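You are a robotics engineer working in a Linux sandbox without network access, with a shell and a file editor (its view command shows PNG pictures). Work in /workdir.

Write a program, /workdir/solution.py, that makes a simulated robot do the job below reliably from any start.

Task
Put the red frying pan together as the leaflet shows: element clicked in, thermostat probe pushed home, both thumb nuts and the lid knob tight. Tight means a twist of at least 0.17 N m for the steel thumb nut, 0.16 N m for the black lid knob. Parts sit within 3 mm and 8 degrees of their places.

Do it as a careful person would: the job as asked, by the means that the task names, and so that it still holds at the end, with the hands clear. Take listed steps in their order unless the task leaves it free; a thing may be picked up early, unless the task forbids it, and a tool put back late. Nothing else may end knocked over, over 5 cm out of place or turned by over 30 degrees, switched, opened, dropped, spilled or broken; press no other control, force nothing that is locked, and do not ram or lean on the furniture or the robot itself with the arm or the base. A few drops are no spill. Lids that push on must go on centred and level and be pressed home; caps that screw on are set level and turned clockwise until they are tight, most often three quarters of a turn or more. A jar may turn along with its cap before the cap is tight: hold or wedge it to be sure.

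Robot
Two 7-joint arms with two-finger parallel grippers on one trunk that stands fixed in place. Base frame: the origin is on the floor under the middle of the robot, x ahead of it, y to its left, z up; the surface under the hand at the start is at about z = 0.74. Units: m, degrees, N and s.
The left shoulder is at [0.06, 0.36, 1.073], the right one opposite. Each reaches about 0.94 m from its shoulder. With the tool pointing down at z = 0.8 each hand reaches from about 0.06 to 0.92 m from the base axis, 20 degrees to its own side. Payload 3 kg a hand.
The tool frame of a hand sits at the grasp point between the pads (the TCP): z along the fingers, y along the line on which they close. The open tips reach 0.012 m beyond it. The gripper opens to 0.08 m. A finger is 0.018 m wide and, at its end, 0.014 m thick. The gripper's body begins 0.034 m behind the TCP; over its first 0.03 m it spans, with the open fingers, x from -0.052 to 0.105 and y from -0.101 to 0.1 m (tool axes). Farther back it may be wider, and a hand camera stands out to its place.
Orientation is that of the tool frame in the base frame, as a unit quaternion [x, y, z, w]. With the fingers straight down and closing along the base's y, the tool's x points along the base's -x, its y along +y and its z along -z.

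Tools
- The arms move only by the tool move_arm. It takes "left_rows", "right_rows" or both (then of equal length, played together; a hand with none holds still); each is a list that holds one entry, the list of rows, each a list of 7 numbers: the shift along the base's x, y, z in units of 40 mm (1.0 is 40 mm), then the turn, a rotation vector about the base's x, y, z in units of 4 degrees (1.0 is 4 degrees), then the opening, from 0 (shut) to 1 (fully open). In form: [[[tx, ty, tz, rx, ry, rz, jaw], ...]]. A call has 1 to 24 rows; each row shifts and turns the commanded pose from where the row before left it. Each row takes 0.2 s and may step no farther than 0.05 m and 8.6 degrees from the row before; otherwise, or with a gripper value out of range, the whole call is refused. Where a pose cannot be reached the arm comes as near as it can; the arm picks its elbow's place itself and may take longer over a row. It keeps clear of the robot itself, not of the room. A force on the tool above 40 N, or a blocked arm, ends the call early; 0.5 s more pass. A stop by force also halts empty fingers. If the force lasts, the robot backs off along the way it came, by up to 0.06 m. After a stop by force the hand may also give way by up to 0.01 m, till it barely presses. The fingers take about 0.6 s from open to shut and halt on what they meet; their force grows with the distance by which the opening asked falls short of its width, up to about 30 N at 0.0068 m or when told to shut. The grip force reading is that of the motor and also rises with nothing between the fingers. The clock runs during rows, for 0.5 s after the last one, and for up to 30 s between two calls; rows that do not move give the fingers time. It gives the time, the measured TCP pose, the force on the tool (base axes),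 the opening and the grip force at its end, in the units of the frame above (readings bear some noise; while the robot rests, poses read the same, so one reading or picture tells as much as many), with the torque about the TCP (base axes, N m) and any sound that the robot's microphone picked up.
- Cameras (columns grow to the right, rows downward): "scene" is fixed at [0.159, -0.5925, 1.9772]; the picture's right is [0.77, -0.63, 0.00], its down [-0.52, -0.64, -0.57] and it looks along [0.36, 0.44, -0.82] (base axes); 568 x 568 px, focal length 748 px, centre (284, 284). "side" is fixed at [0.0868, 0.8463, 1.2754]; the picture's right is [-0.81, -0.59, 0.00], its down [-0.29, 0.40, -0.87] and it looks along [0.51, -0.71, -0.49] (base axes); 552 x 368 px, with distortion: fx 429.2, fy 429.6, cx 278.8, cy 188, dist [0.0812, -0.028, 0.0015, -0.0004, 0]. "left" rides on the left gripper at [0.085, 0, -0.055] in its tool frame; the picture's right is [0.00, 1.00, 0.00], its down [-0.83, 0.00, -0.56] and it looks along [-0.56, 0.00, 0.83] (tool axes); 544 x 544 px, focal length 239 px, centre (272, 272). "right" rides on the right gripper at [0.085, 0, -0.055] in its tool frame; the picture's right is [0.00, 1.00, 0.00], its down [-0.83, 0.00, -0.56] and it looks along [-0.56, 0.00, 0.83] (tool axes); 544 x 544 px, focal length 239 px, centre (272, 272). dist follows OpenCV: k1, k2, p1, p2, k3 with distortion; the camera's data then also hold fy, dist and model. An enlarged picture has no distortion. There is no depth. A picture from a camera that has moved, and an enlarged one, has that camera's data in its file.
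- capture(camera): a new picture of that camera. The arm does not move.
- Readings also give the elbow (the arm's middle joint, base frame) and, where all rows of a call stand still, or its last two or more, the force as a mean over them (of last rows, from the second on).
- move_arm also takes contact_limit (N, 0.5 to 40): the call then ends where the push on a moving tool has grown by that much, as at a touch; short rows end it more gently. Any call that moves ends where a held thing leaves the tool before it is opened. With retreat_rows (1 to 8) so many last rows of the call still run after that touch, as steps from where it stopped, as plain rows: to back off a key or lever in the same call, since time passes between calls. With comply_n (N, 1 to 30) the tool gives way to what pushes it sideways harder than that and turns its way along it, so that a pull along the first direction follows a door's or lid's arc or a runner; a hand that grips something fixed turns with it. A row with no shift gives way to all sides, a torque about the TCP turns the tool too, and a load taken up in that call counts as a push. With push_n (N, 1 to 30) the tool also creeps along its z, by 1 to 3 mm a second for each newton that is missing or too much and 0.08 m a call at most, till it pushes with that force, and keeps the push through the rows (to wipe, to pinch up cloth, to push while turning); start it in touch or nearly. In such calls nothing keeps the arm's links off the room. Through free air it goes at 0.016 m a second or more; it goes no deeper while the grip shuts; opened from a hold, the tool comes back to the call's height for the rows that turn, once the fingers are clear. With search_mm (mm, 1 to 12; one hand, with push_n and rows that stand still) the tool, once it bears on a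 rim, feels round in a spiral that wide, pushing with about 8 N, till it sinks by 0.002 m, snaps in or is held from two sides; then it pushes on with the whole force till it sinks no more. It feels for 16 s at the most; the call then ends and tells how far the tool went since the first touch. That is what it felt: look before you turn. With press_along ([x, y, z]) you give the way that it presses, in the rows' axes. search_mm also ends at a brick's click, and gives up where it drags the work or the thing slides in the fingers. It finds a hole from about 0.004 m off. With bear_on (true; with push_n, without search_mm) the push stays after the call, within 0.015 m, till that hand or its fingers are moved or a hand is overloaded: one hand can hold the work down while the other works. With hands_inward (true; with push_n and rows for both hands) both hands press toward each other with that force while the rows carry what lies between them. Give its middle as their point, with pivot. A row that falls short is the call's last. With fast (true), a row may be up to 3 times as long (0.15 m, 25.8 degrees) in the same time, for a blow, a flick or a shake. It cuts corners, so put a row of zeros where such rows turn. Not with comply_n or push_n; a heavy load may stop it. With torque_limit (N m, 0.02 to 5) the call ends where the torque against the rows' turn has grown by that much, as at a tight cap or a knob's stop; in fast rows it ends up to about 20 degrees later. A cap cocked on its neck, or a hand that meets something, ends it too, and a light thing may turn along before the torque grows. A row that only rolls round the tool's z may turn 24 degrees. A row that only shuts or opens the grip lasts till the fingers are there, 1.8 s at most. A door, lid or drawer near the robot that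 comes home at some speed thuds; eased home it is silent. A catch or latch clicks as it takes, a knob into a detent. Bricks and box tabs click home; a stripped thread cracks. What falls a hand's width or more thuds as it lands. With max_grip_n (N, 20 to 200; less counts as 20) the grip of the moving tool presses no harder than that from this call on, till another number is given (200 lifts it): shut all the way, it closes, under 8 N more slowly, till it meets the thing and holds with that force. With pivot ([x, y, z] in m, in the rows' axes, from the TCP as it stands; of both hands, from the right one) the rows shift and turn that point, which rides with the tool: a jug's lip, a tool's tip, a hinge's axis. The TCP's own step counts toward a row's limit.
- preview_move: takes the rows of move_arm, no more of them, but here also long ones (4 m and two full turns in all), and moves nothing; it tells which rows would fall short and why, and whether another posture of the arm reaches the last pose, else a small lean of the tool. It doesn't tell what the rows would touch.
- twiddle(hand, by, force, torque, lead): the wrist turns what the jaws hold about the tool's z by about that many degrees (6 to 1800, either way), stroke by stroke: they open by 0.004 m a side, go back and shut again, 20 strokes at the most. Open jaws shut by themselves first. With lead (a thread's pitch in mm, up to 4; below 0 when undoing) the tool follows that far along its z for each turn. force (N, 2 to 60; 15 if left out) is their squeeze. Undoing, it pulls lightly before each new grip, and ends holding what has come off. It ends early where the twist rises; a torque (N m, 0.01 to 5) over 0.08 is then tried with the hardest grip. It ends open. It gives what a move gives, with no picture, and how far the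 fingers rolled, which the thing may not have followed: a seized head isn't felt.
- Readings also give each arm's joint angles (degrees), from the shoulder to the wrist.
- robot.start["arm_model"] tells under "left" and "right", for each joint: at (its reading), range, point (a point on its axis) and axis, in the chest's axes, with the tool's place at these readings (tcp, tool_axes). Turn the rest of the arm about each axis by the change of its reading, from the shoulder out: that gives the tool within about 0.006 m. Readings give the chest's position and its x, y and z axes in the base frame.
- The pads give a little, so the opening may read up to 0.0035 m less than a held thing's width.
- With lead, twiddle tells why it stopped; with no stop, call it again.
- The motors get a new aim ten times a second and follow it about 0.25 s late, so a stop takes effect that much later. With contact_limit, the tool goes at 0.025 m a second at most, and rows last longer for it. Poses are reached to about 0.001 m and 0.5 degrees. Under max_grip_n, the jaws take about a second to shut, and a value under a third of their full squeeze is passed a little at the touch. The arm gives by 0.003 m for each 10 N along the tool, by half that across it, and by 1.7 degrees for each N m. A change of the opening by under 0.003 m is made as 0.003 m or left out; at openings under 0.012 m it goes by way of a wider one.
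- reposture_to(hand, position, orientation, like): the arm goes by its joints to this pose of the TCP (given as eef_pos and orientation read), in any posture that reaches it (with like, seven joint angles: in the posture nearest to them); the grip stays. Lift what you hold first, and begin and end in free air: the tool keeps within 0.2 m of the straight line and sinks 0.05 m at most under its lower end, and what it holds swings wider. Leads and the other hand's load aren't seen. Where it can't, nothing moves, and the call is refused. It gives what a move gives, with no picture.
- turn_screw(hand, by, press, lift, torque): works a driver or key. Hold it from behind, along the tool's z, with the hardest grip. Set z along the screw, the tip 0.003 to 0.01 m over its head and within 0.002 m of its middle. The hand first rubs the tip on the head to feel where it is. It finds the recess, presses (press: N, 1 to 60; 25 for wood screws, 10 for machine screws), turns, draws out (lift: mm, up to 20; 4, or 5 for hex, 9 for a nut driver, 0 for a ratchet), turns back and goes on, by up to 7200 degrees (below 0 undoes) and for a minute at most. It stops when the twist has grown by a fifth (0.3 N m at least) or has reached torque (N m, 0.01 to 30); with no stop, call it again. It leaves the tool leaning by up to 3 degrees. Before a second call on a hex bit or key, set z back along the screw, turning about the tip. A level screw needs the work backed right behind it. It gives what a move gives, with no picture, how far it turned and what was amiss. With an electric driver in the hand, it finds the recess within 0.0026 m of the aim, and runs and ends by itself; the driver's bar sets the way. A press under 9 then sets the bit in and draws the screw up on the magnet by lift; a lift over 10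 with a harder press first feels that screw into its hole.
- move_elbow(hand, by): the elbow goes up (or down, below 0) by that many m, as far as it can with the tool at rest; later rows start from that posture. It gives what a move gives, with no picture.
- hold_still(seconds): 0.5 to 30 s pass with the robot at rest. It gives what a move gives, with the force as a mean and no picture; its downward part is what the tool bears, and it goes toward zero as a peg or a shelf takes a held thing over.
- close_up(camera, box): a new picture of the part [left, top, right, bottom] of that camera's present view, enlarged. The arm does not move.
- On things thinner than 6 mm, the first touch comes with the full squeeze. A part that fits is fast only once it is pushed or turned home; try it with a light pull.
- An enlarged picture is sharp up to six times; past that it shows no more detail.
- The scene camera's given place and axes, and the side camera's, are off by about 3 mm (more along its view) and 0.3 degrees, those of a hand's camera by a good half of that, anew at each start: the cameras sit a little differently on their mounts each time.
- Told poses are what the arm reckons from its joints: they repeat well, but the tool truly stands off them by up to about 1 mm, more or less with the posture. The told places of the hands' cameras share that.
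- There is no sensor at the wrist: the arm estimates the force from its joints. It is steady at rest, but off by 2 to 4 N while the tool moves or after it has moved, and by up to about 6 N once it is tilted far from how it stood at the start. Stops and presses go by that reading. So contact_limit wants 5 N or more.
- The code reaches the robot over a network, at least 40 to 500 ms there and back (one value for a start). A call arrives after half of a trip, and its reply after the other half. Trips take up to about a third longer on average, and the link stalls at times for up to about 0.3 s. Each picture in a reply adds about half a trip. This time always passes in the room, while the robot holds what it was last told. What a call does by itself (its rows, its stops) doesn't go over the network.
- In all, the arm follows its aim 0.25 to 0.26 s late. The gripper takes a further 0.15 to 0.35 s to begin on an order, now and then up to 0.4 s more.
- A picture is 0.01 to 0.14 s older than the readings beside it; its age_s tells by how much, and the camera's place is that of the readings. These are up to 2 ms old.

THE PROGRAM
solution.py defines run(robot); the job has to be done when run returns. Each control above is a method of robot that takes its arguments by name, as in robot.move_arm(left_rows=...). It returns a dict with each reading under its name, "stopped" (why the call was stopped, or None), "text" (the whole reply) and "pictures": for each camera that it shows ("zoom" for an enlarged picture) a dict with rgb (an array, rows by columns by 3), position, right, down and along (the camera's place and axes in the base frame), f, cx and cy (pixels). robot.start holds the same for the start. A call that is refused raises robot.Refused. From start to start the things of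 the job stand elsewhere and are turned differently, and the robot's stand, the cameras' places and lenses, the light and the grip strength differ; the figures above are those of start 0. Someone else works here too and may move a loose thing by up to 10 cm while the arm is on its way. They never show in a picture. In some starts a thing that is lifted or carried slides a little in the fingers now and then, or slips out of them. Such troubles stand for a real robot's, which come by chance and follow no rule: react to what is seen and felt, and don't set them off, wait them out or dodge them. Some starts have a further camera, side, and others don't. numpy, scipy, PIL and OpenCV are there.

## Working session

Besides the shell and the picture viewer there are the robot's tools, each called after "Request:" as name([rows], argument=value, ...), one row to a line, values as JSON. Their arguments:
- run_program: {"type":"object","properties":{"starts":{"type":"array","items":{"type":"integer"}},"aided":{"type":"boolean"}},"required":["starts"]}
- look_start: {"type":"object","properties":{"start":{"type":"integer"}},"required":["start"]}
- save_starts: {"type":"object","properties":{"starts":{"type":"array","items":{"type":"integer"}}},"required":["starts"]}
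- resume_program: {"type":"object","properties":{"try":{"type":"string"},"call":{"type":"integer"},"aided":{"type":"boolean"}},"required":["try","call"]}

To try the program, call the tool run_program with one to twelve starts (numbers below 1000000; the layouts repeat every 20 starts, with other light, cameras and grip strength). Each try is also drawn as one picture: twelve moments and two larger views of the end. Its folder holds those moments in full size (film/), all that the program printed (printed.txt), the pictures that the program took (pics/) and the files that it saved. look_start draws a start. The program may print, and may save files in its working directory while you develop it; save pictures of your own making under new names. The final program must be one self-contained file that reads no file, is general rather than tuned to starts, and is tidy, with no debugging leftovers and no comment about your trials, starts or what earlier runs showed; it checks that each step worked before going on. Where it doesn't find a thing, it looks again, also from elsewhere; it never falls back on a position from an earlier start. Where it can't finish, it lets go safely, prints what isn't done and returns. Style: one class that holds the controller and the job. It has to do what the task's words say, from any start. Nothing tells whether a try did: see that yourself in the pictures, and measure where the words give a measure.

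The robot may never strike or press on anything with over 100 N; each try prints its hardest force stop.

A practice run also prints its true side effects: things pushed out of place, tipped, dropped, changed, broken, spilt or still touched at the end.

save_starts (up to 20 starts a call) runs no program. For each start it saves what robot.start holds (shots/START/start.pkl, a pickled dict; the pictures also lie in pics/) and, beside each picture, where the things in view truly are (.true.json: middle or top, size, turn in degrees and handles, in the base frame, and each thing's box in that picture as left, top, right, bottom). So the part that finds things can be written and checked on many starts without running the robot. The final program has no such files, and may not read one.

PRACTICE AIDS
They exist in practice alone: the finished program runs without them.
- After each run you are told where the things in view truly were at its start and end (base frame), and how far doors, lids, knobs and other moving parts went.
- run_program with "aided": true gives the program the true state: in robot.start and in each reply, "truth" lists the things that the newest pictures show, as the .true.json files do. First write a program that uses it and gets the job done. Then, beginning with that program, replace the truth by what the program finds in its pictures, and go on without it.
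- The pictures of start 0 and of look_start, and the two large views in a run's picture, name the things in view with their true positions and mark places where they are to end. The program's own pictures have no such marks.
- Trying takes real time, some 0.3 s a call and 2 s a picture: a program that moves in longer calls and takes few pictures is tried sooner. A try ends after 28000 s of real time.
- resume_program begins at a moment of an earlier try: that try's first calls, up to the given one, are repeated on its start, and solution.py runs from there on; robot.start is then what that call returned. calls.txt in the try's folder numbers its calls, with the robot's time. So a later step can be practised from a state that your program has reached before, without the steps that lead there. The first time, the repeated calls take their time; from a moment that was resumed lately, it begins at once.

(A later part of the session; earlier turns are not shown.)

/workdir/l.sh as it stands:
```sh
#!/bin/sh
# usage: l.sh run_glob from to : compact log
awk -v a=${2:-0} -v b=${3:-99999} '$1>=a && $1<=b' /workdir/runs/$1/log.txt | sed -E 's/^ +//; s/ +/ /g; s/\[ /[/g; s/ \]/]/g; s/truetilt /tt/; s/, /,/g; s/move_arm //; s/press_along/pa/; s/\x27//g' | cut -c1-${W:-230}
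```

```bash
cd /workdir; for r in 032_start44 032_start42; do stat -c '%y %n' runs/$r/solution.py runs/$r/log.txt runs/$r/film.png; tail -1 runs/$r/log.txt; done; ./l.sh 032_start42 184 190; ./l.sh 032_start42 221 224;  ./l.sh 032_start42 283 296 | cut -c1-150; grep -n "twiddle" runs/0[012]*/printed.txt | cut -c1-260 | head -20
```

```text
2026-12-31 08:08:25.239293732 +0000 runs/032_start44/solution.py
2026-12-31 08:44:03.695967444 +0000 runs/032_start44/log.txt
1970-01-01 00:00:00.000000000 +0000 runs/032_start44/film.png
 470  1562 END real 2138
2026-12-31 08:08:25.138917380 +0000 runs/032_start42/solution.py
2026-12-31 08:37:57.990433464 +0000 runs/032_start42/log.txt
1970-01-01 00:00:00.000000000 +0000 runs/032_start42/film.png
 428  1282 END real 1772
184 395 > twiddle l {by: 900.0,lead: 1.0,torque: 0.3} [600.3 209.9 860.6] y-73.9 t0.4 F [0.6,-1.6,0.8] T [0.04,-0.02,-0.02] w 37.7 {fingers rolled: 900.0,strokes: 7}
185 459 > twiddle l {by: 900.0,lead: 1.0,torque: 0.3} [600.3 210. 857.4] y-74.7 t1.1 F [0.7,-0.7,1.1] T [0.06,0.09,0.01] w 37.7 {fingers rolled: 900.0,strokes: 7}
186 524 > twiddle l {by: 900.0,lead: 1.0,torque: 0.3} [600.7 208.9 857.6] y-140.0 t1.0 F [0.9,-1.9,1.0] T [0.11,0.18,0.01] w 37.7 {fingers rolled: 666.0,strokes: 7}
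187 556 > twiddle l {by: np.float64(454.72402908701406),lead: 1.0,torque: 0.3} [601.3 209.1 858.2] y125.6 t0.9 F [1.6,-2.1,1.6] T [0.13,0.27,-0.01] w 37.2 {fingers rolled: 455.0,strokes: 4}
221 677 > twiddle r {by: 900.0,lead: 1.0,torque: 0.3} [547.5 -8.6 862.9] y74.9 t1.2 F [-2.0,0.3,0.4] T [0.04,-0.26,-0.01] w 38.2 {fingers rolled: 900.0,strokes: 7}
222 741 > twiddle r {by: 900.0,lead: 1.0,torque: 0.3} [547.2 -9.1 862.] y73.9 t1.6 F [-1.3,0.0,-0.3] T [-0.01,-0.13,0.01] w 37.7 {fingers rolled: 900.0,strokes: 7}
223 781 > twiddle r {by: np.float64(687.8535820831166),lead: 1.0,torque: 0.3} [547.4 -8.8 862.2] y-10.1 t1.4 F [0.2,-0.1,-0.6] T [0.03,0.11,0.02] w 37.6 STOP:the wrist rose to the torque asked for {fingers rolled: 437.0,strokes: 5
283 985 > twiddle r {by: 900.0,lead: 1.0,torque: 0.3} [574.6 98.2 919.4] y89.1 t4.4 F [-0.6,0.6,0.4] T [-0.06,0.02,-0.19] w 0.0 STOP: on nothing {fing
288 993 > r {push_n: 18.0,pa: [0.0,0.0,-1.0]} [575.2 101.3 901.7] y90.5 t0.4 F [-8.3,-4.9,17.3] T [-0.3,-0.03,-0.04] w 38.1 
289 994 > r {push_n: 18.0,pa: [0.0,0.0,-1.0]} [575.2 101.4 901.7] y90.5 t0.4 F [-8.8,-5.4,19.3] T [-0.27,-0.01,-0.03] w 38.1 
290 994 > r {push_n: 18.0,pa: [0.0,0.0,-1.0]} [575.2 101.4 901.7] y90.5 t0.2 F [-8.3,-5.0,17.4] T [-0.26,-0.05,-0.05] w 38.1 
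291 995 > r {push_n: 18.0,pa: [0.0,0.0,-1.0]} [575.2 101.4 901.7] y90.5 t0.2 F [-8.1,-5.1,17.4] T [-0.25,0.0,-0.03] w 38.1 
292 996 > r {push_n: 18.0,pa: [0.0,0.0,-1.0]} [575.2 101.4 901.6] y90.5 t0.2 F [-8.6,-5.6,19.1] T [-0.26,-0.01,-0.03] w 38.1 
293 1002 > r {push_n: 18.0,torque_limit: 0.55} [574.4 102. 901.7] y58.3 t0.1 F [-1.5,-1.3,0.3] T [0.05,-0.12,-0.04] w 38.1 STOP:w 20 (right hand): the
runs/014_start9/printed.txt:29:  > twiddle {'hand': 'right', 'by': 360, 'lead': 1.0} [560.  -37.7 867.9] yaw -0.1 tilt 0.2 F [-0.6  0.6  0.2] T [0.01, -0.04, 0.11] w 37.6 g 0.0  {'fingers rolled': 360.0, 'strokes': 4}
runs/014_start9/printed.txt:32:  > twiddle {'hand': 'right', 'by': 360, 'lead': 1.0} [560.4 -37.9 867.4] yaw -0.7 tilt 0.4 F [ 1.  -0.4  0. ] T [0.11, 0.15, 0.1] w 37.6 g 0.0  {'fingers rolled': 360.0, 'strokes': 4}
runs/015_start9/printed.txt:1:  > twiddle {'hand': 'right', 'by': 1800, 'lead': 1.0, 'torque': 0.25} [560.4 -36.9 864.8] yaw -100.9 tilt 0.5 F [ 0.2 -0.1 -0.2] T [0.06, 0.19, 0.0] w 37.6 g 0.2  {'fingers rolled': 1000.0, 'strokes': 7}
runs/015_start9/printed.txt:8:  > twiddle {'hand': 'right', 'by': 90, 'lead': 1.0, 'torque': 0.25} [560.6 -37.6 864.7] yaw -70.6 tilt 0.5 F [-0.7 -0.1 -0.9] T [0.0, 0.02, 0.06] w 37.6 g 0.1  {'fingers rolled': 90.0, 'strokes': 2}
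runs/016_start9/printed.txt:1:  > twiddle {'hand': 'right', 'by': 900, 'lead': 1.0, 'torque': 0.25} [559.9 -37.  864.5] yaw 175.6 tilt 0.3 F [-1.7 -0.5 -0.1] T [0.11, -0.13, 0.1] w 37.2 g 0.2 STOP:the wrist rose to the torque asked for {'fingers rolled': 454.0
runs/016_start9/printed.txt:31:  > twiddle {'hand': 'right', 'by': 720, 'lead': 1.0, 'torque': 0.25} [561.6  75.4 903.7] yaw -0.7 tilt 0.5 F [ 0.2  0.1 -0.6] T [-0.04, 0.17, 0.02] w 58.4 g 0.1  {'fingers rolled': 720.0, 'strokes': 6}
runs/016_start9/printed.txt:37:  > twiddle {'hand': 'right', 'by': 720, 'lead': 1.0, 'torque': 0.25} [562.3  74.4 903.5] yaw -0.9 tilt 0.4 F [-1.  -0.6 -0.3] T [0.18, -0.02, 0.09] w 58.4 g 0.0  {'fingers rolled': 720.0, 'strokes': 5}
runs/016_start9/printed.txt:43:  > twiddle {'hand': 'right', 'by': 720, 'lead': 1.0, 'torque': 0.25} [561.5  75.1 903. ] yaw -1.0 tilt 0.6 F [ 0.1 -1.4 -0.2] T [0.16, 0.08, 0.1] w 58.4 g 0.1  {'fingers rolled': 720.0, 'strokes': 5}
runs/016_start9/printed.txt:49:  > twiddle {'hand': 'right', 'by': 720, 'lead': 1.0, 'torque': 0.25} [561.7  74.8 902.7] yaw -1.1 tilt 0.9 F [-0.3 -0.6 -0.2] T [0.17, 0.05, 0.05] w 58.6 g 0.1  {'fingers rolled': 720.0, 'strokes': 5}
runs/016_start9/printed.txt:55:  > twiddle {'hand': 'right', 'by': 720, 'lead': 1.0, 'torque': 0.25} [562.2  75.  903.2] yaw -1.4 tilt 1.3 F [-0.4 -0.5 -0.1] T [0.04, 0.05, 0.08] w 58.6 g 0.0  {'fingers rolled': 720.0, 'strokes': 5}
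runs/019_start9/printed.txt:28:  > twiddle {'hand': 'right', 'by': -200, 'lead': np.float64(-1.0)} [561.3  75.  902.7] yaw -161.0 tilt 0.2 F [-1.3 -0.6 -0.5] T [0.1, -0.04, 0.1] w 58.4 g 0.1  {'fingers rolled': -200.0, 'strokes': 2}
runs/019_start9/printed.txt:33:  > twiddle {'hand': 'right', 'by': 720, 'lead': np.float64(1.0), 'torque': 0.25} [561.3  75.6 901.2] yaw 18.4 tilt 1.1 F [-0.8 -0.1  0.6] T [0.11, 0.02, 0.08] w 58.8 g 0.0  {'fingers rolled': 720.0, 'strokes': 5}
runs/020_start9/printed.txt:11:  > twiddle {'hand': 'right', 'by': -200, 'lead': -1.0} [563.6  76.  906.7] yaw -179.5 tilt 0.5 F [-0.4 -0.4  0.1] T [0.13, 0.09, 0.04] w 80.0 g 0.0  {'stops so far': '1, the hardest at 77 N', 'fingers rolled': -200.0, 'strokes':
runs/020_start9/printed.txt:16:  > twiddle {'hand': 'right', 'by': 720, 'lead': 1.0, 'torque': 0.25} [563.7  74.5 906.5] yaw -146.5 tilt 1.4 F [ 0.2 -0.4 -0.5] T [0.22, 0.08, 0.06] w 79.6 g 0.1 STOP:the wrist rose to the torque asked for {'stops so far': '1, t
runs/026_start9/printed.txt:7:  > twiddle {'hand': 'right', 'by': -40, 'lead': -1.0} [563.4  74.7 904. ] yaw 153.8 tilt 0.2 F [-0.6 -1.1 -0.3] T [0.15, -0.01, 0.17] w 58.6 g 0.0  {'stops so far': '2, the hardest at 155 N', 'fingers rolled': -40.0, 'strokes': 2
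runs/026_start9/printed.txt:9:  > twiddle {'hand': 'right', 'by': -40, 'lead': -1.0} [563.2  75.3 904.7] yaw 154.9 tilt 0.2 F [ 0.2 -1.2 -0.8] T [0.12, 0.11, 0.11] w 58.4 g 0.1  {'stops so far': '2, the hardest at 155 N', 'fingers rolled': -40.0, 'strokes': 1}
runs/026_start9/printed.txt:11:  > twiddle {'hand': 'right', 'by': 50, 'lead': 1.0, 'torque': 0.25} [562.3  75.2 904.4] yaw 65.1 tilt 0.2 F [-0.4 -0.6 -0.1] T [-0.02, 0.07, 0.05] w 58.4 g 0.1  {'stops so far': '2, the hardest at 155 N', 'fingers rolled': 50.0,
runs/026_start9/printed.txt:13:  > twiddle {'hand': 'right', 'by': 50, 'lead': 1.0, 'torque': 0.25} [562.9  74.9 904.5] yaw 65.1 tilt 0.2 F [-0.5 -0.2 -0.9] T [0.12, -0.04, 0.06] w 58.6 g 0.1  {'stops so far': '2, the hardest at 155 N', 'fingers rolled': 50.0,
runs/026_start9/printed.txt:15:  > twiddle {'hand': 'right', 'by': 50, 'lead': 1.0, 'torque': 0.25} [562.5  75.3 903.9] yaw 81.9 tilt 0.3 F [-1.4 -0.1 -0.5] T [0.11, -0.03, 0.13] w 58.6 g 0.1  {'stops so far': '2, the hardest at 155 N', 'fingers rolled': 50.0,
runs/026_start9/printed.txt:17:  > twiddle {'hand': 'right', 'by': 50, 'lead': 1.0, 'torque': 0.25} [562.2  75.3 904.2] yaw 65.0 tilt 0.1 F [-0.3 -0.1 -0.6] T [0.01, 0.03, 0.06] w 58.6 g 0.1  {'stops so far': '2, the hardest at 155 N', 'fingers rolled': 50.0, 
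```

```bash
cd /workdir && wc -l src/* && cat b.sh l.sh && cat src/a_head.py
```

```text
  472 src/a_head.py
  128 src/b_arm.py
  269 src/c_vision.py
  249 src/d_plan.py
  383 src/e_job.py
    4 src/f_run.py
 1505 total
#!/bin/sh
cd /workdir; python3 dev/build.py src/a_head.py src/b_arm.py src/c_vision.py src/d_plan.py src/e_job.py "$@" src/f_run.py; python3 -c "import ast;ast.parse(open('/workdir/solution.py').read())"
#!/bin/sh
# usage: l.sh run_glob from to : compact log
awk -v a=${2:-0} -v b=${3:-99999} '$1>=a && $1<=b' /workdir/runs/$1/log.txt | sed -E 's/^ +//; s/ +/ /g; s/\[ /[/g; s/ \]/]/g; s/truetilt /tt/; s/, /,/g; s/move_arm //; s/press_along/pa/; s/\x27//g' | cut -c1-${W:-230}
"""Puts the red frying pan together with two arms. Lengths are in mm, angles in degrees.

Each part is found in the hand cameras by its outline, measured again once it is in the
fingers, set in place by touch and checked before the next step of the leaflet begins.
"""
from functools import lru_cache
from itertools import product
from types import SimpleNamespace

import cv2
import numpy as np
from scipy.spatial import ConvexHull
from scipy.spatial.transform import Rotation

HANDS = ("left", "right")
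SIDE = {"left": 1.0, "right": -1.0}
TABLE = 740.0
TRAY_FLOOR = 4.0
FINGERTIP = 12.0
FULL_OPENING = 80.0
SHOULDER = {hand: np.array([60.0, 360.0 * SIDE[hand], 1073.0]) for hand in HANDS}


class Setback(Exception):
    """Something went amiss that a new look and another try may mend."""


# ---------------------------------------------------------------- geometry

def frame(x=0.0, y=0.0, z=0.0, yaw=0.0):
    """A level 4x4 pose."""
    pose = turned([0.0, 0.0, yaw])
    pose[:3, 3] = x, y, z
    return pose


def turned(rotation_vector):
    pose = np.eye(4)
    pose[:3, :3] = Rotation.from_rotvec(rotation_vector, degrees=True).as_matrix()
    return pose


def inverse(pose):
    return np.linalg.inv(pose)


def apply(pose, points):
    return np.asarray(points, float) @ pose[:3, :3].T + pose[:3, 3]


def shifted(pose, shift):
    """The pose moved along the base axes."""
    return frame(*shift) @ pose


def raised(pose, rise):
    return shifted(pose, (0.0, 0.0, rise))


def rotation_between(start, end):
    return Rotation.from_matrix(end[:3, :3] @ start[:3, :3].T).as_rotvec(degrees=True)


def yaw_of(pose):
    """The turn about the vertical, read from the y axis so that a tool and a part agree."""
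    return float(np.degrees(np.arctan2(-pose[0, 1], pose[1, 1])))


def tilt_of(pose):
    return float(np.degrees(np.arccos(min(1.0, abs(pose[2, 2])))))


def levelled(pose):
    return frame(*pose[:3, 3], yaw_of(pose))


def wrap(angle, period=360.0):
    return (angle + period / 2) % period - period / 2


def unit(vectors):
    return vectors / (np.linalg.norm(vectors, axis=-1, keepdims=True) + 1e-12)


def norm(vector):
    return float(np.linalg.norm(vector))


def cheapest(options, extra):
    """Of (cost, option) pairs, the one that costs least with extra(option) added; extra is asked sparingly."""
    best = np.inf, None
    for cost, option in sorted(options, key=lambda entry: entry[0]):
        if cost >= best[0]:
            break
        cost += extra(option)
        if cost < best[0]:
            best = cost, option
    return best


DOWN = turned([0.0, 180.0, 0.0])
CAMERA_MOUNT = frame(85.0, 0.0, -55.0) @ turned([0.0, -34.22, 0.0]) @ frame(yaw=90.0)
CAMERA_F, CAMERA_SIZE = 239.4, 544
PARKING = {hand: frame(300.0, 520.0 * SIDE[hand], 1120.0) @ DOWN for hand in HANDS}
SURVEY_PLACES = {"left": ((485.0, 350.0), (725.0, 350.0), (690.0, 90.0)),
                 "right": ((485.0, -200.0), (725.0, -200.0), (515.0, 60.0))}
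SURVEY_SHIFTS = ((0.0, 0.0), (-70.0, 70.0), (-20.0, -80.0))


# ---------------------------------------------------------------- shapes of the parts
# An edge is a table of samples: place, direction, the change of colour across it from its left
# to its right (for a closed outline: from inside to outside), and the radius if it is a rod's flank.

LIGHTER = np.ones(3) / np.sqrt(3.0)
DARKER = -LIGHTER
REDDER = np.array([1.0, -1.4, 0.4]) / np.sqrt(3.12)
ANY = np.zeros(3)


def line(start, end, change=ANY, spacing=1.5):
    start, end = np.array(start, float), np.array(end, float)
    count = max(3, int(norm(end - start) / spacing))
    places = start + ((np.arange(count) + 0.5) / count)[:, None] * (end - start)
    return np.hstack([places, np.tile(np.r_[unit(end - start), change, 0.0], (count, 1))])


def ring(radius, z, change=ANY, centre=(0.0, 0.0)):
    angles = np.linspace(0.0, 2 * np.pi, int(np.clip(4 * radius, 24, 200)), endpoint=False)
    cos, sin, zero = np.cos(angles), np.sin(angles), np.zeros(len(angles))
    return np.c_[centre[0] + radius * cos, centre[1] + radius * sin, zero + z,
                 -sin, cos, zero, np.tile(change, (len(angles), 1)), zero]


def rectangle(x0, x1, y0, y1, z, change=ANY, corner=0.7, spacing=1.5):
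    return np.vstack([line((x0 + corner, y0, z), (x1 - corner, y0, z), change, spacing),
                      line((x1, y0 + corner, z), (x1, y1 - corner, z), change, spacing),
                      line((x1 - corner, y1, z), (x0 + corner, y1, z), change, spacing),
                      line((x0, y1 - corner, z), (x0, y0 + corner, z), change, spacing)])


def rod(axis, radius):
    """Both flanks of a round rod along the given edge."""
    flank = np.c_[axis[:, :9], np.full(len(axis), radius)]
    return np.vstack([flank, flank * [1, 1, 1, -1, -1, -1, 1, 1, 1, 1]])


def moved(edges, pose):
    return np.c_[apply(pose, edges[:, :3]), edges[:, 3:6] @ pose[:3, :3].T, edges[:, 6:]]


def both_ends(edges):
    return np.vstack([edges, moved(edges, frame(yaw=180.0))])


def block(x0, x1, y0, y1, z0, z1, fillet=0.0):
    """The corners of a box, with rounded edges if asked."""
    corners = np.array([[x, y, z] for x in (x0 + fillet, x1 - fillet) for y in (y0 + fillet, y1 - fillet)
                        for z in (z0 + fillet, z1 - fillet)])
    if not fillet:
        return corners
    ball = unit(np.mgrid[-2:3, -2:3, -2:3].reshape(3, -1).T.astype(float))
    points = (corners[:, None] + fillet * ball).reshape(-1, 3)
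    return points[ConvexHull(points).vertices]


def lathe(profile, centre=(0.0, 0.0)):
    """The corners of a turned body, from (radius, height) pairs."""
    angles = np.linspace(0.0, 2 * np.pi, 48, endpoint=False)
    return np.array([[centre[0] + radius * np.cos(angle), centre[1] + radius * np.sin(angle), z]
                     for radius, z in profile for angle in angles])


def disc(inner, outer, z, centre=(0.0, 0.0)):
    points = patch(-outer, outer, -outer, outer, z)
    radii = np.hypot(points[:, 0], points[:, 1])
    return points[(radii >= inner) & (radii <= outer)] + [*centre, 0.0]


def patch(x0, x1, y0, y1, z):
    x, y = np.meshgrid(np.linspace(x0, x1, int((x1 - x0) / 1.5) + 2), np.linspace(y0, y1, int((y1 - y0) / 1.5) + 2))
    return np.c_[x.ravel(), y.ravel(), np.full(x.size, float(z))]


def mirrored(points):
    return np.vstack([points, points * [-1.0, 1.0, 1.0]])


def shape(edges, solids=(), screens=(), sketch=(), period=0.0, middle=(0.0, 0.0, 0.0), radius=20.0, grid=2.0,
          least=0.6, outline=LIGHTER, well=None, yaws=None):
    """What a thing looks like.

    edges are fixed on it; solids are convex bodies whose silhouettes count as edges, with the
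    change of colour given by outline; screens only hide edges; well is a ring at the bottom of
    a round hollow, with the radius and height of the brim that hides part of it. sketch lists
    (channel, weight, samples) for the coarse search, which tries the given yaws or a whole
    period, the turn after which the thing looks the same (0: round). least is the share of the
    edges that a picture has to bear out.
    """
    faces = [np.unique(ConvexHull(body).equations.round(4), axis=0) for body in (*solids, *screens)]
    if yaws is None:
        yaws = np.linspace(0.0, period, max(1, int(np.radians(period) * radius / (3.0 * grid))), endpoint=False)
    return SimpleNamespace(edges=np.vstack([np.zeros((0, 10)), *edges]), solids=solids, faces=faces, sketch=sketch,
                           period=period, middle=np.array(middle, float), radius=radius, grid=grid, least=least,
                           outline=outline, well=well, yaws=yaws)


def path(corners, z, change=ANY):
    return np.vstack([line((*start, z), (*end, z), change) for start, end in zip(corners, corners[1:])])


STUD_X = 112.0
LEAFLET_SLOPE = 0.364
SOCKET_EDGES = np.vstack([rectangle(-13.1, 13.1, -13.1, 13.1, 43), rectangle(-8.4, 8.4, -5.4, 5.4, 43, LIGHTER)])
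STAND_SOLIDS = [lathe([(92, 24), (92, 65)]), block(-24, 24, -169, -86, 20, 26, 1.5), block(-20, 20, -118, -92, 26, 55)]
PAN_RIM = [ring(82.9, 45, LIGHTER), ring(86.0, 45, -REDDER)]
PAN_FLOOR = ring(78.6, 4.2, DARKER), 82.9, 45
PAN_BODY = lathe([(81.5, 0.3), (86, 45)])
LUG_EDGES = path([(92, -13.7), (124.9, -13.7), (124.9, 13.7), (92, 13.7)], 25.7)
STUD_FLANKS = rod(line((STUD_X, 0, 30), (STUD_X, 0, 53)), 2.9)
HANDLE_LOOP = path([(19, -21), (32.7, -21), (38.4, -19.5), (42.5, -15.3), (44, -9.7),
                    (44, 9.7), (42.5, 15.3), (38.4, 19.5), (32.7, 21), (19, 21)], 7, LIGHTER)
HANDLE_BLOCK = block(-16, 16, -20, 20, 6, 24)
LID_HUB = lathe([(13.9, 23.7), (13.9, 39.4), (13.2, 40.1)])
KNOB_HEAD = lathe([(19, 14.2), (20, 15.2), (20, 24.1), (19.5, 25.8), (18.3, 27.0), (16.6, 27.5)])
PROBE_BODY = block(-21.8, 21.8, -25.9, 25.9, 0.5, 26, 4.7)
PROBE_DIAL = lathe([(17, 27), (17, 34.6)])

SHAPES = {
    "tray": shape([rectangle(-135, 135, -175, 175, 12, ANY, 18.0, 8.0)],
                  sketch=[("pale", 0.5, rectangle(-129, 129, -169, 169, 10, spacing=3.0)),
                          ("pale", -0.5, rectangle(-143, 143, -183, 183, 10, spacing=3.0))],
                  period=180.0, radius=225.0, grid=4.0, least=0.7),
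    "leaflet": shape([line((-210, 0, 0.5), (210, 0, 0.5), ANY, 6.0),
                      *[line((x, 0, 0), (x, 150 * LEAFLET_SLOPE, 150), ANY, 4.0) for x in (-210, 210)]],
                     sketch=[("pale", -0.3, patch(-200, 200, -20, -10, 0)), ("pale", 0.3, patch(-200, 200, 5, 9, 20)),
                             ("pale", 0.2, mirrored(patch(190, 204, 13, 17, 40))),
                             ("pale", -0.2, mirrored(patch(218, 232, 0, 4, 5)))],
                     period=360.0, radius=235.0, grid=5.0, least=0.3, yaws=np.arange(-135.0, -44.0, 3.0)),
    "stand": shape([], STAND_SOLIDS, (),
                   [("dark", 0.25, disc(76, 90, 62)), ("dark", -0.25, disc(108, 116, 45)),
                    ("dark", 0.25, patch(-20, 20, -165, -125, 26)),
                    ("dark", -0.25, mirrored(patch(30, 40, -165, -125, 26))),
                    ("dark", -0.15, rectangle(-11, 11, -10, 10, 43))],
                   360.0, (0, -35, 45), 135.0, 3.0, well=(SOCKET_EDGES, 85.6, 65)),
    "socket": shape([SOCKET_EDGES], period=180.0, middle=(0, 0, 43), radius=22.0, least=0.7),
    "port": shape([], STAND_SOLIDS, period=360.0, middle=(0, -125, 30), radius=60.0),
    "dish": shape([ring(66.0, 17), ring(62.9, 17), ring(19.5, 3)], well=(ring(57.2, 3), 62.9, 17),
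                  sketch=[("edge", 0.4, ring(64, 17)), ("edge", 0.3, ring(57, 3)), ("edge", 0.3, ring(19.5, 3))],
                  middle=(0, 0, 10), radius=70.0),
    "element": shape([rectangle(-12.9, 12.9, -9.85, 9.85, 22), rod(ring(43.9, 16, LIGHTER), 3.6),
                      both_ends(rod(line((15, 0, 16), (39, 0, 16), LIGHTER), 3.05))],
                     screens=[block(-13, 13, -10, 10, 11, 22)],
                     sketch=[("dark", 0.3, disc(42, 46, 16)), ("dark", -0.15, disc(52, 56, 16)),
                             ("dark", -0.15, disc(31, 36, 16)), ("dark", 0.2, mirrored(patch(17, 40, -1, 1, 16))),
                             ("dark", -0.2, patch(-10, 10, -8, 8, 22))],
                     period=180.0, middle=(0, 0, 16), radius=50.0, least=0.7),
    "pan": shape([*PAN_RIM, both_ends(LUG_EDGES), both_ends(STUD_FLANKS)], [PAN_BODY], outline=-REDDER, well=PAN_FLOOR,
                 sketch=[("red", 0.4, disc(83, 86, 45)), ("dark", 0.15, disc(70, 80, 45)),
                         ("red", -0.15, disc(70, 80, 45)), ("edge", 0.3, both_ends(LUG_EDGES))],
                 period=180.0, middle=(0, 0, 40), radius=130.0, grid=3.0),
    "rim": shape(PAN_RIM, middle=(0, 0, 45), radius=90.0),
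    "lug": shape([LUG_EDGES, STUD_FLANKS, ring(2.6, 55.6, centre=(STUD_X, 0))], screens=[PAN_BODY], period=360.0,
                 middle=(STUD_X, 0, 38), radius=26.0),
    "stud": shape([rod(line((0, 0, -10), (0, 0, -2), spacing=0.5), 2.9), ring(2.6, -0.4)], middle=(0, 0, -4)),
    "handle": shape([ring(3.8, 24, LIGHTER), rectangle(-16, 16, -20, 20, 24), rod(HANDLE_LOOP, 5.95)],
                    screens=[HANDLE_BLOCK],
                    sketch=[("dark", 0.25, patch(-13, 13, -17, 17, 24)), ("dark", 0.25, HANDLE_LOOP),
                            ("dark", -0.25, patch(25, 34, -10, 10, 7)),
                            ("dark", -0.25, rectangle(-25, 57, -34, 34, 10, corner=8.0))],
                    period=360.0, middle=(17, 0, 15), radius=42.0),
    "nut": shape([ring(11.6, 14), ring(3.3, 14, LIGHTER)],
                 sketch=[("light", 0.3, disc(6, 9.5, 14)), ("light", -0.3, disc(0, 2, 14)), ("edge", 0.7, ring(12, 14)),
                         ("warm", -0.15, disc(5, 10, 14)), ("warm", 0.15, disc(16, 20, 14))],
                 middle=(0, 0, 10), radius=16.0, grid=1.0, least=0.7),
    "lid": shape([ring(86.2, 10.5), ring(77.0, 10.5)], [LID_HUB], (),
                 [("edge", 0.25, ring(86, 10.5)), ("edge", 0.25, ring(77, 10.5)),
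                  ("dark", 0.25, disc(5, 12, 38)), ("dark", -0.25, disc(26, 40, 30))],
                 middle=(0, 0, 20), radius=90.0),
    "knob": shape([], [KNOB_HEAD, lathe([(11.9, 0), (11.9, 14)])], (),
                  [("dark", 0.5, disc(0, 18, 22)), ("dark", -0.5, disc(25, 29, 22))],
                  middle=(0, 0, 18), radius=25.0, least=0.7),
    "probe": shape([ring(17, 34.6), rod(line((0, 29, 14), (0, 47, 14), spacing=0.9), 4.0)], [PROBE_BODY, PROBE_DIAL], (),
                   [("cold", 0.5, patch(-18, 18, -22, 22, 24)), ("cold", -0.5, rectangle(-29, 29, -33, 33, 15, corner=2.0)),
                    ("edge", 0.3, rectangle(-21.8, 21.8, -25.9, 25.9, 18, corner=4.0)),
                    ("edge", 0.2, np.vstack([line((x, 30, 14), (x, 46, 14)) for x in (-4.0, 4.0)]))],
                   360.0, (0, 8, 20), 45.0, least=0.55),
}

# How far a shape may be off, along and about x, y and z.
LEVEL = (30.0, 30.0, 1.5, 0.1, 0.1, 30.0)
STANDING = (30.0, 30.0, 2.0, 1.0, 1.0, 30.0)
SETTLING = (30.0, 30.0, 4.0, 3.0, 3.0, 30.0)
GRIPPED = (3.5, 0.5, 5.0, 1.0, 8.0, 1.5)
PINCHED = (3.5, 1.0, 5.0, 6.0, 8.0, 1.5)

# Seams of the finger pad on the tool's +y side at full opening; they locate the camera on its mount.
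PAD_EDGES = np.vstack([line((8.6, 49.5, -5.0), (8.6, 49.5, 7.5), LIGHTER, 0.6),
                       line((-7.0, 48.3, -6.0), (7.0, 48.3, -6.0), LIGHTER, 0.6),
                       line((8.6, 47.0, 9.4), (8.6, 41.0, 9.4), LIGHTER, 0.6)])


# ---------------------------------------------------------------- the room that things and hands take up

def prism(x0, x1, y0, y1, top, corner=0.0, wall=np.inf):
    """An upright body with all the room below it: a rounded rectangle, hollow if it has a wall."""
    return [(x0 + x1) / 2, (y0 + y1) / 2, (x1 - x0) / 2, (y1 - y0) / 2, top, corner, wall]


def drum(radius, top, wall=np.inf, x=0.0):
    return prism(x - radius, x + radius, -radius, radius, top, radius, wall)


BULK = {kind: np.array(prisms) for kind, prisms in {
    "tray": [prism(-135, 135, -175, 175, 12, 18, 6)],
    "leaflet": [prism(-220, 220, LEAFLET_SLOPE * z - 8, 193, z + 15) for z in range(0, 265, 15)],
    "stand": [drum(93, 65, 7.4), drum(86, 57, 12), drum(75, 30), prism(-13, 13, -13, 13, 43),
              prism(-24, 24, -169, -86, 26), prism(-20, 20, -118, -92, 55),
              prism(86, 97, -25, 25, 85), prism(-97, -86, -25, 25, 85)],
    "dish": [drum(66, 17, 6), drum(62, 3)],
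    "element": [drum(47.5, 20, 7.5), prism(-44, 44, -3, 3, 19), prism(-13, 13, -10, 10, 22)],
    "pan": [drum(86, 45, 5), drum(82, 4), prism(84, 125, -14, 14, 26), prism(-125, -84, -14, 14, 26),
            drum(3, 56, x=STUD_X), drum(3, 56, x=-STUD_X)],
    "handle": [prism(-16, 16, -20, 20, 24), prism(10, 50, -27, 27, 13, 10)],
    "nut": [drum(12.5, 14)],
    "lid": [drum(86, 12), drum(70, 18), drum(45, 24), drum(14, 40), drum(3, 52)],
    "knob": [drum(20, 28)],
    "probe": [prism(-22, 22, -26, 26, 26, 4), drum(17, 35), prism(-4, 4, 20, 49, 18)],
}.items()}
HEIGHT = {kind: bulk[:, 4].max() for kind, bulk in BULK.items()}
SPAN = {kind: np.hypot(*(np.abs(bulk[:, :2]) + bulk[:, 2:4]).T).max() for kind, bulk in BULK.items()}


def new_thing(kind, pose):
    """missed is set while the thing isn't where it was last seen."""
    return SimpleNamespace(kind=kind, pose=pose, missed=False)


def distance(kind, points):
    """From each point, given in the thing's own frame, to its bulk; below zero inside."""
    x, y, half_x, half_y, top, corner, wall = BULK[kind].T
    dx, dy = np.abs(points[..., 0:1] - x) - half_x + corner, np.abs(points[..., 1:2] - y) - half_y + corner
    aside = np.hypot(np.maximum(dx, 0.0), np.maximum(dy, 0.0)) + np.minimum(np.maximum(dx, dy), 0.0) - corner
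    aside, above = np.maximum(aside, -aside - wall), points[..., 2:3] - top
    outside = np.hypot(np.maximum(aside, 0.0), np.maximum(above, 0.0))
    return (outside + np.minimum(np.maximum(aside, above), 0.0)).min(axis=-1)


def clearance(points, things, allowance=0.0):
    """The least distance from the points, less their allowance, to the things; 60 at the most."""
    low, high, least = points.min(axis=0) - 60.0, points.max(axis=0) + 60.0, 60.0
    for thing in things:
        place, span = thing.pose[:3, 3], SPAN[thing.kind]
        if (place[:2] + span > low[:2]).all() and (place[:2] - span < high[:2]).all() \
                and place[2] + HEIGHT[thing.kind] > low[2]:
            least = min(least, (distance(thing.kind, apply(inverse(thing.pose), points)) - allowance).min())
    return least


def hides(thing, eye, points):
    """Which of the points the thing hides from the eye."""
    eye, points = apply(inverse(thing.pose), eye), apply(inverse(thing.pose), points)
    hidden = np.zeros(points.shape[:-1], bool)
    for z in np.linspace(0.0, HEIGHT[thing.kind], 8):
        share = (eye[2] - z) / np.maximum(eye[2] - points[..., 2:], 1e-6)
        hidden |= (share[..., 0] < 0.98) & (distance(thing.kind, eye + share * (points - eye)) < 1.5)
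    return hidden


def covers(thing, eye, point):
    """Whether the thing stands at the point or in front of it; a tray doesn't count."""
    below = apply(inverse(thing.pose), point) * [1.0, 1.0, 0.0]
    return thing.kind != "tray" and (distance(thing.kind, below) < 5.0 or hides(thing, eye, point))


def slab(x0, x1, y0, y1, z, spacing):
    xs, ys = (np.linspace(low, high, int((high - low) / spacing) + 2) for low, high in ((x0, x1), (y0, y1)))
    return np.array([[x, y, z] for x in xs for y in ys])


@lru_cache(maxsize=None)
def footprint(kind, margin=0.0):
    """Points that cover the underside of a thing and a margin around it."""
    span = SPAN[kind] + margin
    points = slab(-span, span, -span, span, 0.0, max(3.0, span / 18.0))
    return points[distance(kind, points) <= margin + 1.0]


@lru_cache(maxsize=None)
def hand_points(opening):
    """The hand's underside and corners in the tool frame, with the distance that each point should keep."""
    fingers = np.vstack([slab(-9, 9, opening / 2, opening / 2 + 14 + max(0.0, -0.5 * z), z, 5.0)
                         for z in (FINGERTIP, 0.0, -12.0, -24.0)])
    body = np.vstack([slab(-31, 31, -101, 101, -34, 10.0), slab(-52, -38, -50, 50, -40, 10.0),
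                      slab(38, 110, -16, 16, -46, 9.0), slab(-52, 31, -101, 101, -95, 40.0),
                      slab(75, 110, -16, 16, -88, 40.0), slab(-55, 55, -105, 105, -150, 40.0)])
    return (np.vstack([fingers, fingers * [1.0, -1.0, 1.0], body]),
            np.r_[np.full(2 * len(fingers), 0.5), np.full(len(body), 4.0)])


# ---------------------------------------------------------------- how the parts are held and where they go

def new_grip(pose, width, opening, cost=0.0):
    """pose is the tool's in the part's frame, width what the jaws read on the part, opening what they open to."""
    return SimpleNamespace(pose=pose, width=width, opening=opening, cost=cost)


def top_grips(width, opening, tips, yaws=(0.0,), y=0.0, cost=0.0):
    """Grips from above, upright or leaning, with the fingertips at the height tips."""
    grips = []
    for yaw, lean in product(yaws, (0.0, -14.0, 14.0, -26.0, 26.0)):
        z = tips + FINGERTIP * np.cos(np.radians(lean)) + 9.0 * abs(np.sin(np.radians(lean)))
        pose = frame(0.0, y, z, yaw) @ turned([0.0, lean, 0.0]) @ DOWN
        grips.append(new_grip(pose, width, opening, cost + abs(lean) / 10.0))
    return grips


def part(count, grips, lead_in, stations=(np.eye(4),), leeway=2.5, pegged=False):
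    """count says how many there are.

    stations are the poses, from its seat, at which the hand holds it; it is let down to the first
    of them, may touch from lead_in above that on, and has to come within leeway. A pegged part
    has to find a pin or a hole.
    """
    return SimpleNamespace(count=count, grips=grips, lead_in=lead_in, stations=stations, leeway=leeway, pegged=pegged)


PARTS = {
    "pan": part(1, [new_grip(frame(yaw=-40 * way) @ frame(0, -83.2, 32) @ turned([6, 0, 0]) @ frame(yaw=90 - 90 * way) @ DOWN,
                         3.2, 14) for way in (1, -1)], 8),
    "lid": part(1, top_grips(27.5, 42, 26.0), 6),
    "dish": part(1, [new_grip(frame(0, 65.6, 20.5) @ turned([-19, 0, 0]) @ frame(yaw=yaw) @ DOWN, 3.2, 14) for yaw in (0, 180)],
                 30, [frame(z=14.0) @ turned([12, 0, 0])]),
    "element": part(1, top_grips(19.5, 36, 11.5), 10, leeway=7.5, pegged=True),
    "handle": part(2, top_grips(39.7, 54, 11.0, (0, 180)) + top_grips(31.7, 44, 14.5, (90, -90), cost=1.5), 30,
                   pegged=True),
    "knob": part(1, top_grips(38.0, 54, 13.0), 8, [frame(z=3.2)], 3.0, pegged=True),
    "probe": part(1, top_grips(43.7, 58, 9.5, (90, -90), -5.0), 2, [frame(y=-29.0), frame()]),
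    "nut": part(2, top_grips(23.7, 36, 3.0) + top_grips(23.7, 36, 9.3, cost=1.2), 6, [frame(z=6.0)], pegged=True),
}
SCREWS = ("nut", "knob")
PITCH = 1.0


def step(name, kind, base, seat, *marks):
    """A step of the leaflet: the part goes to seat, given in the frame of the earlier part named base.

    The hand takes aim by the marks: (shape, name of the part that bears it, its pose on that part).
    """
    return SimpleNamespace(name=name, kind=kind, base=base, seat=seat, marks=marks)


ENDS = {"first": frame(), "second": frame(yaw=180.0)}
STEPS = [
    step("dish", "dish", "stand", frame(z=30.0), ("socket", "stand", frame())),
    step("element", "element", "stand", frame(z=33.8), ("socket", "stand", frame())),
    step("pan", "pan", "stand", frame(z=58.0), ("element", "element", frame())),
    *[step(f"{end} handle", "handle", "pan", turn @ frame(STUD_X, 0.0, 20.5), ("lug", "pan", turn))
      for end, turn in ENDS.items()],
    *[step(f"{end} nut", "nut", "pan", turn @ frame(STUD_X, 0.0, 44.2), ("handle", f"{end} handle", frame()),
           ("stud", "pan", turn @ frame(STUD_X, 0.0, 56.0))) for end, turn in ENDS.items()],
    step("lid", "lid", "pan", frame(z=39.4), ("rim", "pan", frame())),
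    step("knob", "knob", "lid", frame(z=39.6), ("lid", "lid", frame())),
    step("probe", "probe", "stand", frame(0.0, -143.7, 26.6), ("port", "stand", frame())),
]


def assembled(stand_pose):
    """The stand and the parts in their seats, by the name of their step."""
    whole = {"stand": new_thing("stand", stand_pose)}
    for each in STEPS:
        whole[each.name] = new_thing(each.kind, whole[each.base].pose @ each.seat)
    return whole
```

```bash
cd /workdir && cat src/b_arm.py
```

```text
class PanAssembler:
    """The controller and the job."""

    def __init__(self, robot):
        self.robot = robot
        self.reading = robot.start
        self.sounds = []
        self.jaw = {hand: self.opening(hand) for hand in HANDS}
        self.mount = {hand: CAMERA_MOUNT for hand in HANDS}
        self.chance = np.random.default_rng(0)
        self.hand = None  # the hand at work; the other one is parked
        self.things = []  # all that has been seen
        self.fitted = {}  # the stand and the parts that sit on it, by the name of their step
        self.load = None  # the thing in the fingers
        self.grip = None  # the grip by which it was taken
        self.held = None  # its pose in the tool frame
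        self.balked = []  # poses of the tool that it failed to reach
        self.unsettled = False  # the hand still stands where a setback left it

    # ------------------------------------------------------------ moving the arms

    def tool(self, hand):
        pose = np.eye(4)
        pose[:3, :3] = Rotation.from_quat(self.reading[f"{hand}_orientation"]).as_matrix()
        pose[:3, 3] = 1000.0 * np.asarray(self.reading[f"{hand}_eef_pos"])
        return pose

    def opening(self, hand):
        return 1000.0 * self.reading[f"{hand}_grip_width"]

    def command(self, name, **arguments):
        try:
            self.reading = getattr(self.robot, name)(**arguments)
        except self.robot.Refused as refusal:
            raise Setback(f"{name} was refused: {refusal}") from refusal
        if self.reading.get("heard"):
            self.sounds.append(self.reading["heard"])
        return self.reading

    @staticmethod
    def bearing(hand, pose):
        x, y, _ = pose[:3, 3] - SHOULDER[hand]
        return float(np.degrees(np.arctan2(y, x)))

    def wrist_turn(self, hand, pose):
        """How far the last joint stands from the middle of its range."""
        return wrap(yaw_of(pose) - self.bearing(hand, pose) + 45.0 * SIDE[hand])

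    def strain(self, hand, pose):
        """Grows as a pose of the tool nears the arm's limits; infinite beyond them."""
        axis = pose[:3, 2]
        head = pose[:3, 3] - 207.0 * axis - SHOULDER[hand]
        stretch = norm(head - 88.0 * unit(head - (head @ axis) * axis))
        spare, turn = min(708.0 - stretch, stretch - 195.0), abs(self.wrist_turn(hand, pose))
        if spare < 0.0 or turn > 146.0:
            return np.inf
        return max(0.0, 1.0 - spare / 40.0) + 0.7 * (turn / 130.0) ** 4

    def between(self, hand, start, end, stride, turn=8.0):
        """Poses along the straight line, with the wrist turning the way that its range allows."""
        spin = (self.wrist_turn(hand, end) + self.bearing(hand, end)
                - self.wrist_turn(hand, start) - self.bearing(hand, start))
        lean = rotation_between(frame(yaw=spin) @ start, end)
        shift = end[:3, 3] - start[:3, 3]
        count = max(1, int(np.ceil(max(norm(shift) / stride, (abs(spin) + norm(lean)) / turn))))
        poses = []
        for share in np.arange(1, count + 1) / count:
            pose = frame(yaw=(share - 1.0) * spin) @ turned(share * lean) @ frame(yaw=spin) @ start
            pose[:3, 3] = start[:3, 3] + share * shift
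            poses.append(pose)
        return poses

    def row(self, hand, start, end):
        return [*((end - start)[:3, 3] / 40.0).tolist(), *(rotation_between(start, end) / 4.0).tolist(),
                float(np.clip(self.jaw[hand] / FULL_OPENING, 0.0, 1.0))]

    def still(self, hand, count):
        return [self.row(hand, DOWN, DOWN)] * count

    def play(self, hand, rows, **options):
        """Runs the rows, in as many calls as they need. True if nothing stopped them."""
        for first in range(0, len(rows), 24):
            if self.command("move_arm", **{f"{hand}_rows": [rows[first:first + 24]]}, **options)["stopped"]:
                return False
        return True

    def move(self, hand, *waypoints, stride=35.0, rest=1, **options):
        poses = [self.tool(hand)]
        for waypoint in waypoints:
            poses += self.between(hand, poses[-1], waypoint, stride)
        rows = [self.row(hand, start, end) for start, end in zip(poses, poses[1:])]
        return self.play(hand, rows + self.still(hand, rest), **options)

    def go(self, hand, *waypoints, stride=35.0, tolerance=3.0):
        """Moves through free air and makes sure of the last pose."""
        goal = waypoints[-1]
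        for _ in range(3):
            if not self.move(hand, *waypoints, stride=stride, rest=2):
                raise Setback(f"the {hand} hand was stopped on its way")
            off, turn = norm((self.tool(hand) - goal)[:3, 3]), norm(rotation_between(self.tool(hand), goal))
            if (off < tolerance and turn < 0.5 + tolerance) or off > 15.0:
                break
            waypoints = [goal]
        if off > 3.0 or turn > 3.5:
            raise Setback(f"the {hand} hand fell short")

    def press(self, hand, newtons, along=(0.0, 0.0, -1.0), rows=8, **options):
        return self.play(hand, self.still(hand, rows), push_n=newtons, press_along=list(along), **options)

    def set_jaw(self, hand, opening):
        self.jaw[hand] = opening
        self.play(hand, self.still(hand, 3))

    def close_on(self, hand, width):
        """Shuts the jaws in stages, so that they meet the thing gently. True if they hold that width."""
        rows = []
        for opening in (*np.arange(self.jaw[hand] - 8.0, width + 2.0, -8.0), width + 2.0, width - 1.5):
            if opening > 12.0:
                self.jaw[hand] = opening
                rows += self.still(hand, 1)
        self.jaw[hand] = 0.0
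        return self.play(hand, rows + self.still(hand, 3)) and self.holds(hand, width)

    def holds(self, hand, width):
        return max(0.5 * width, width - 3.0) < self.opening(hand) < width + 3.0
```

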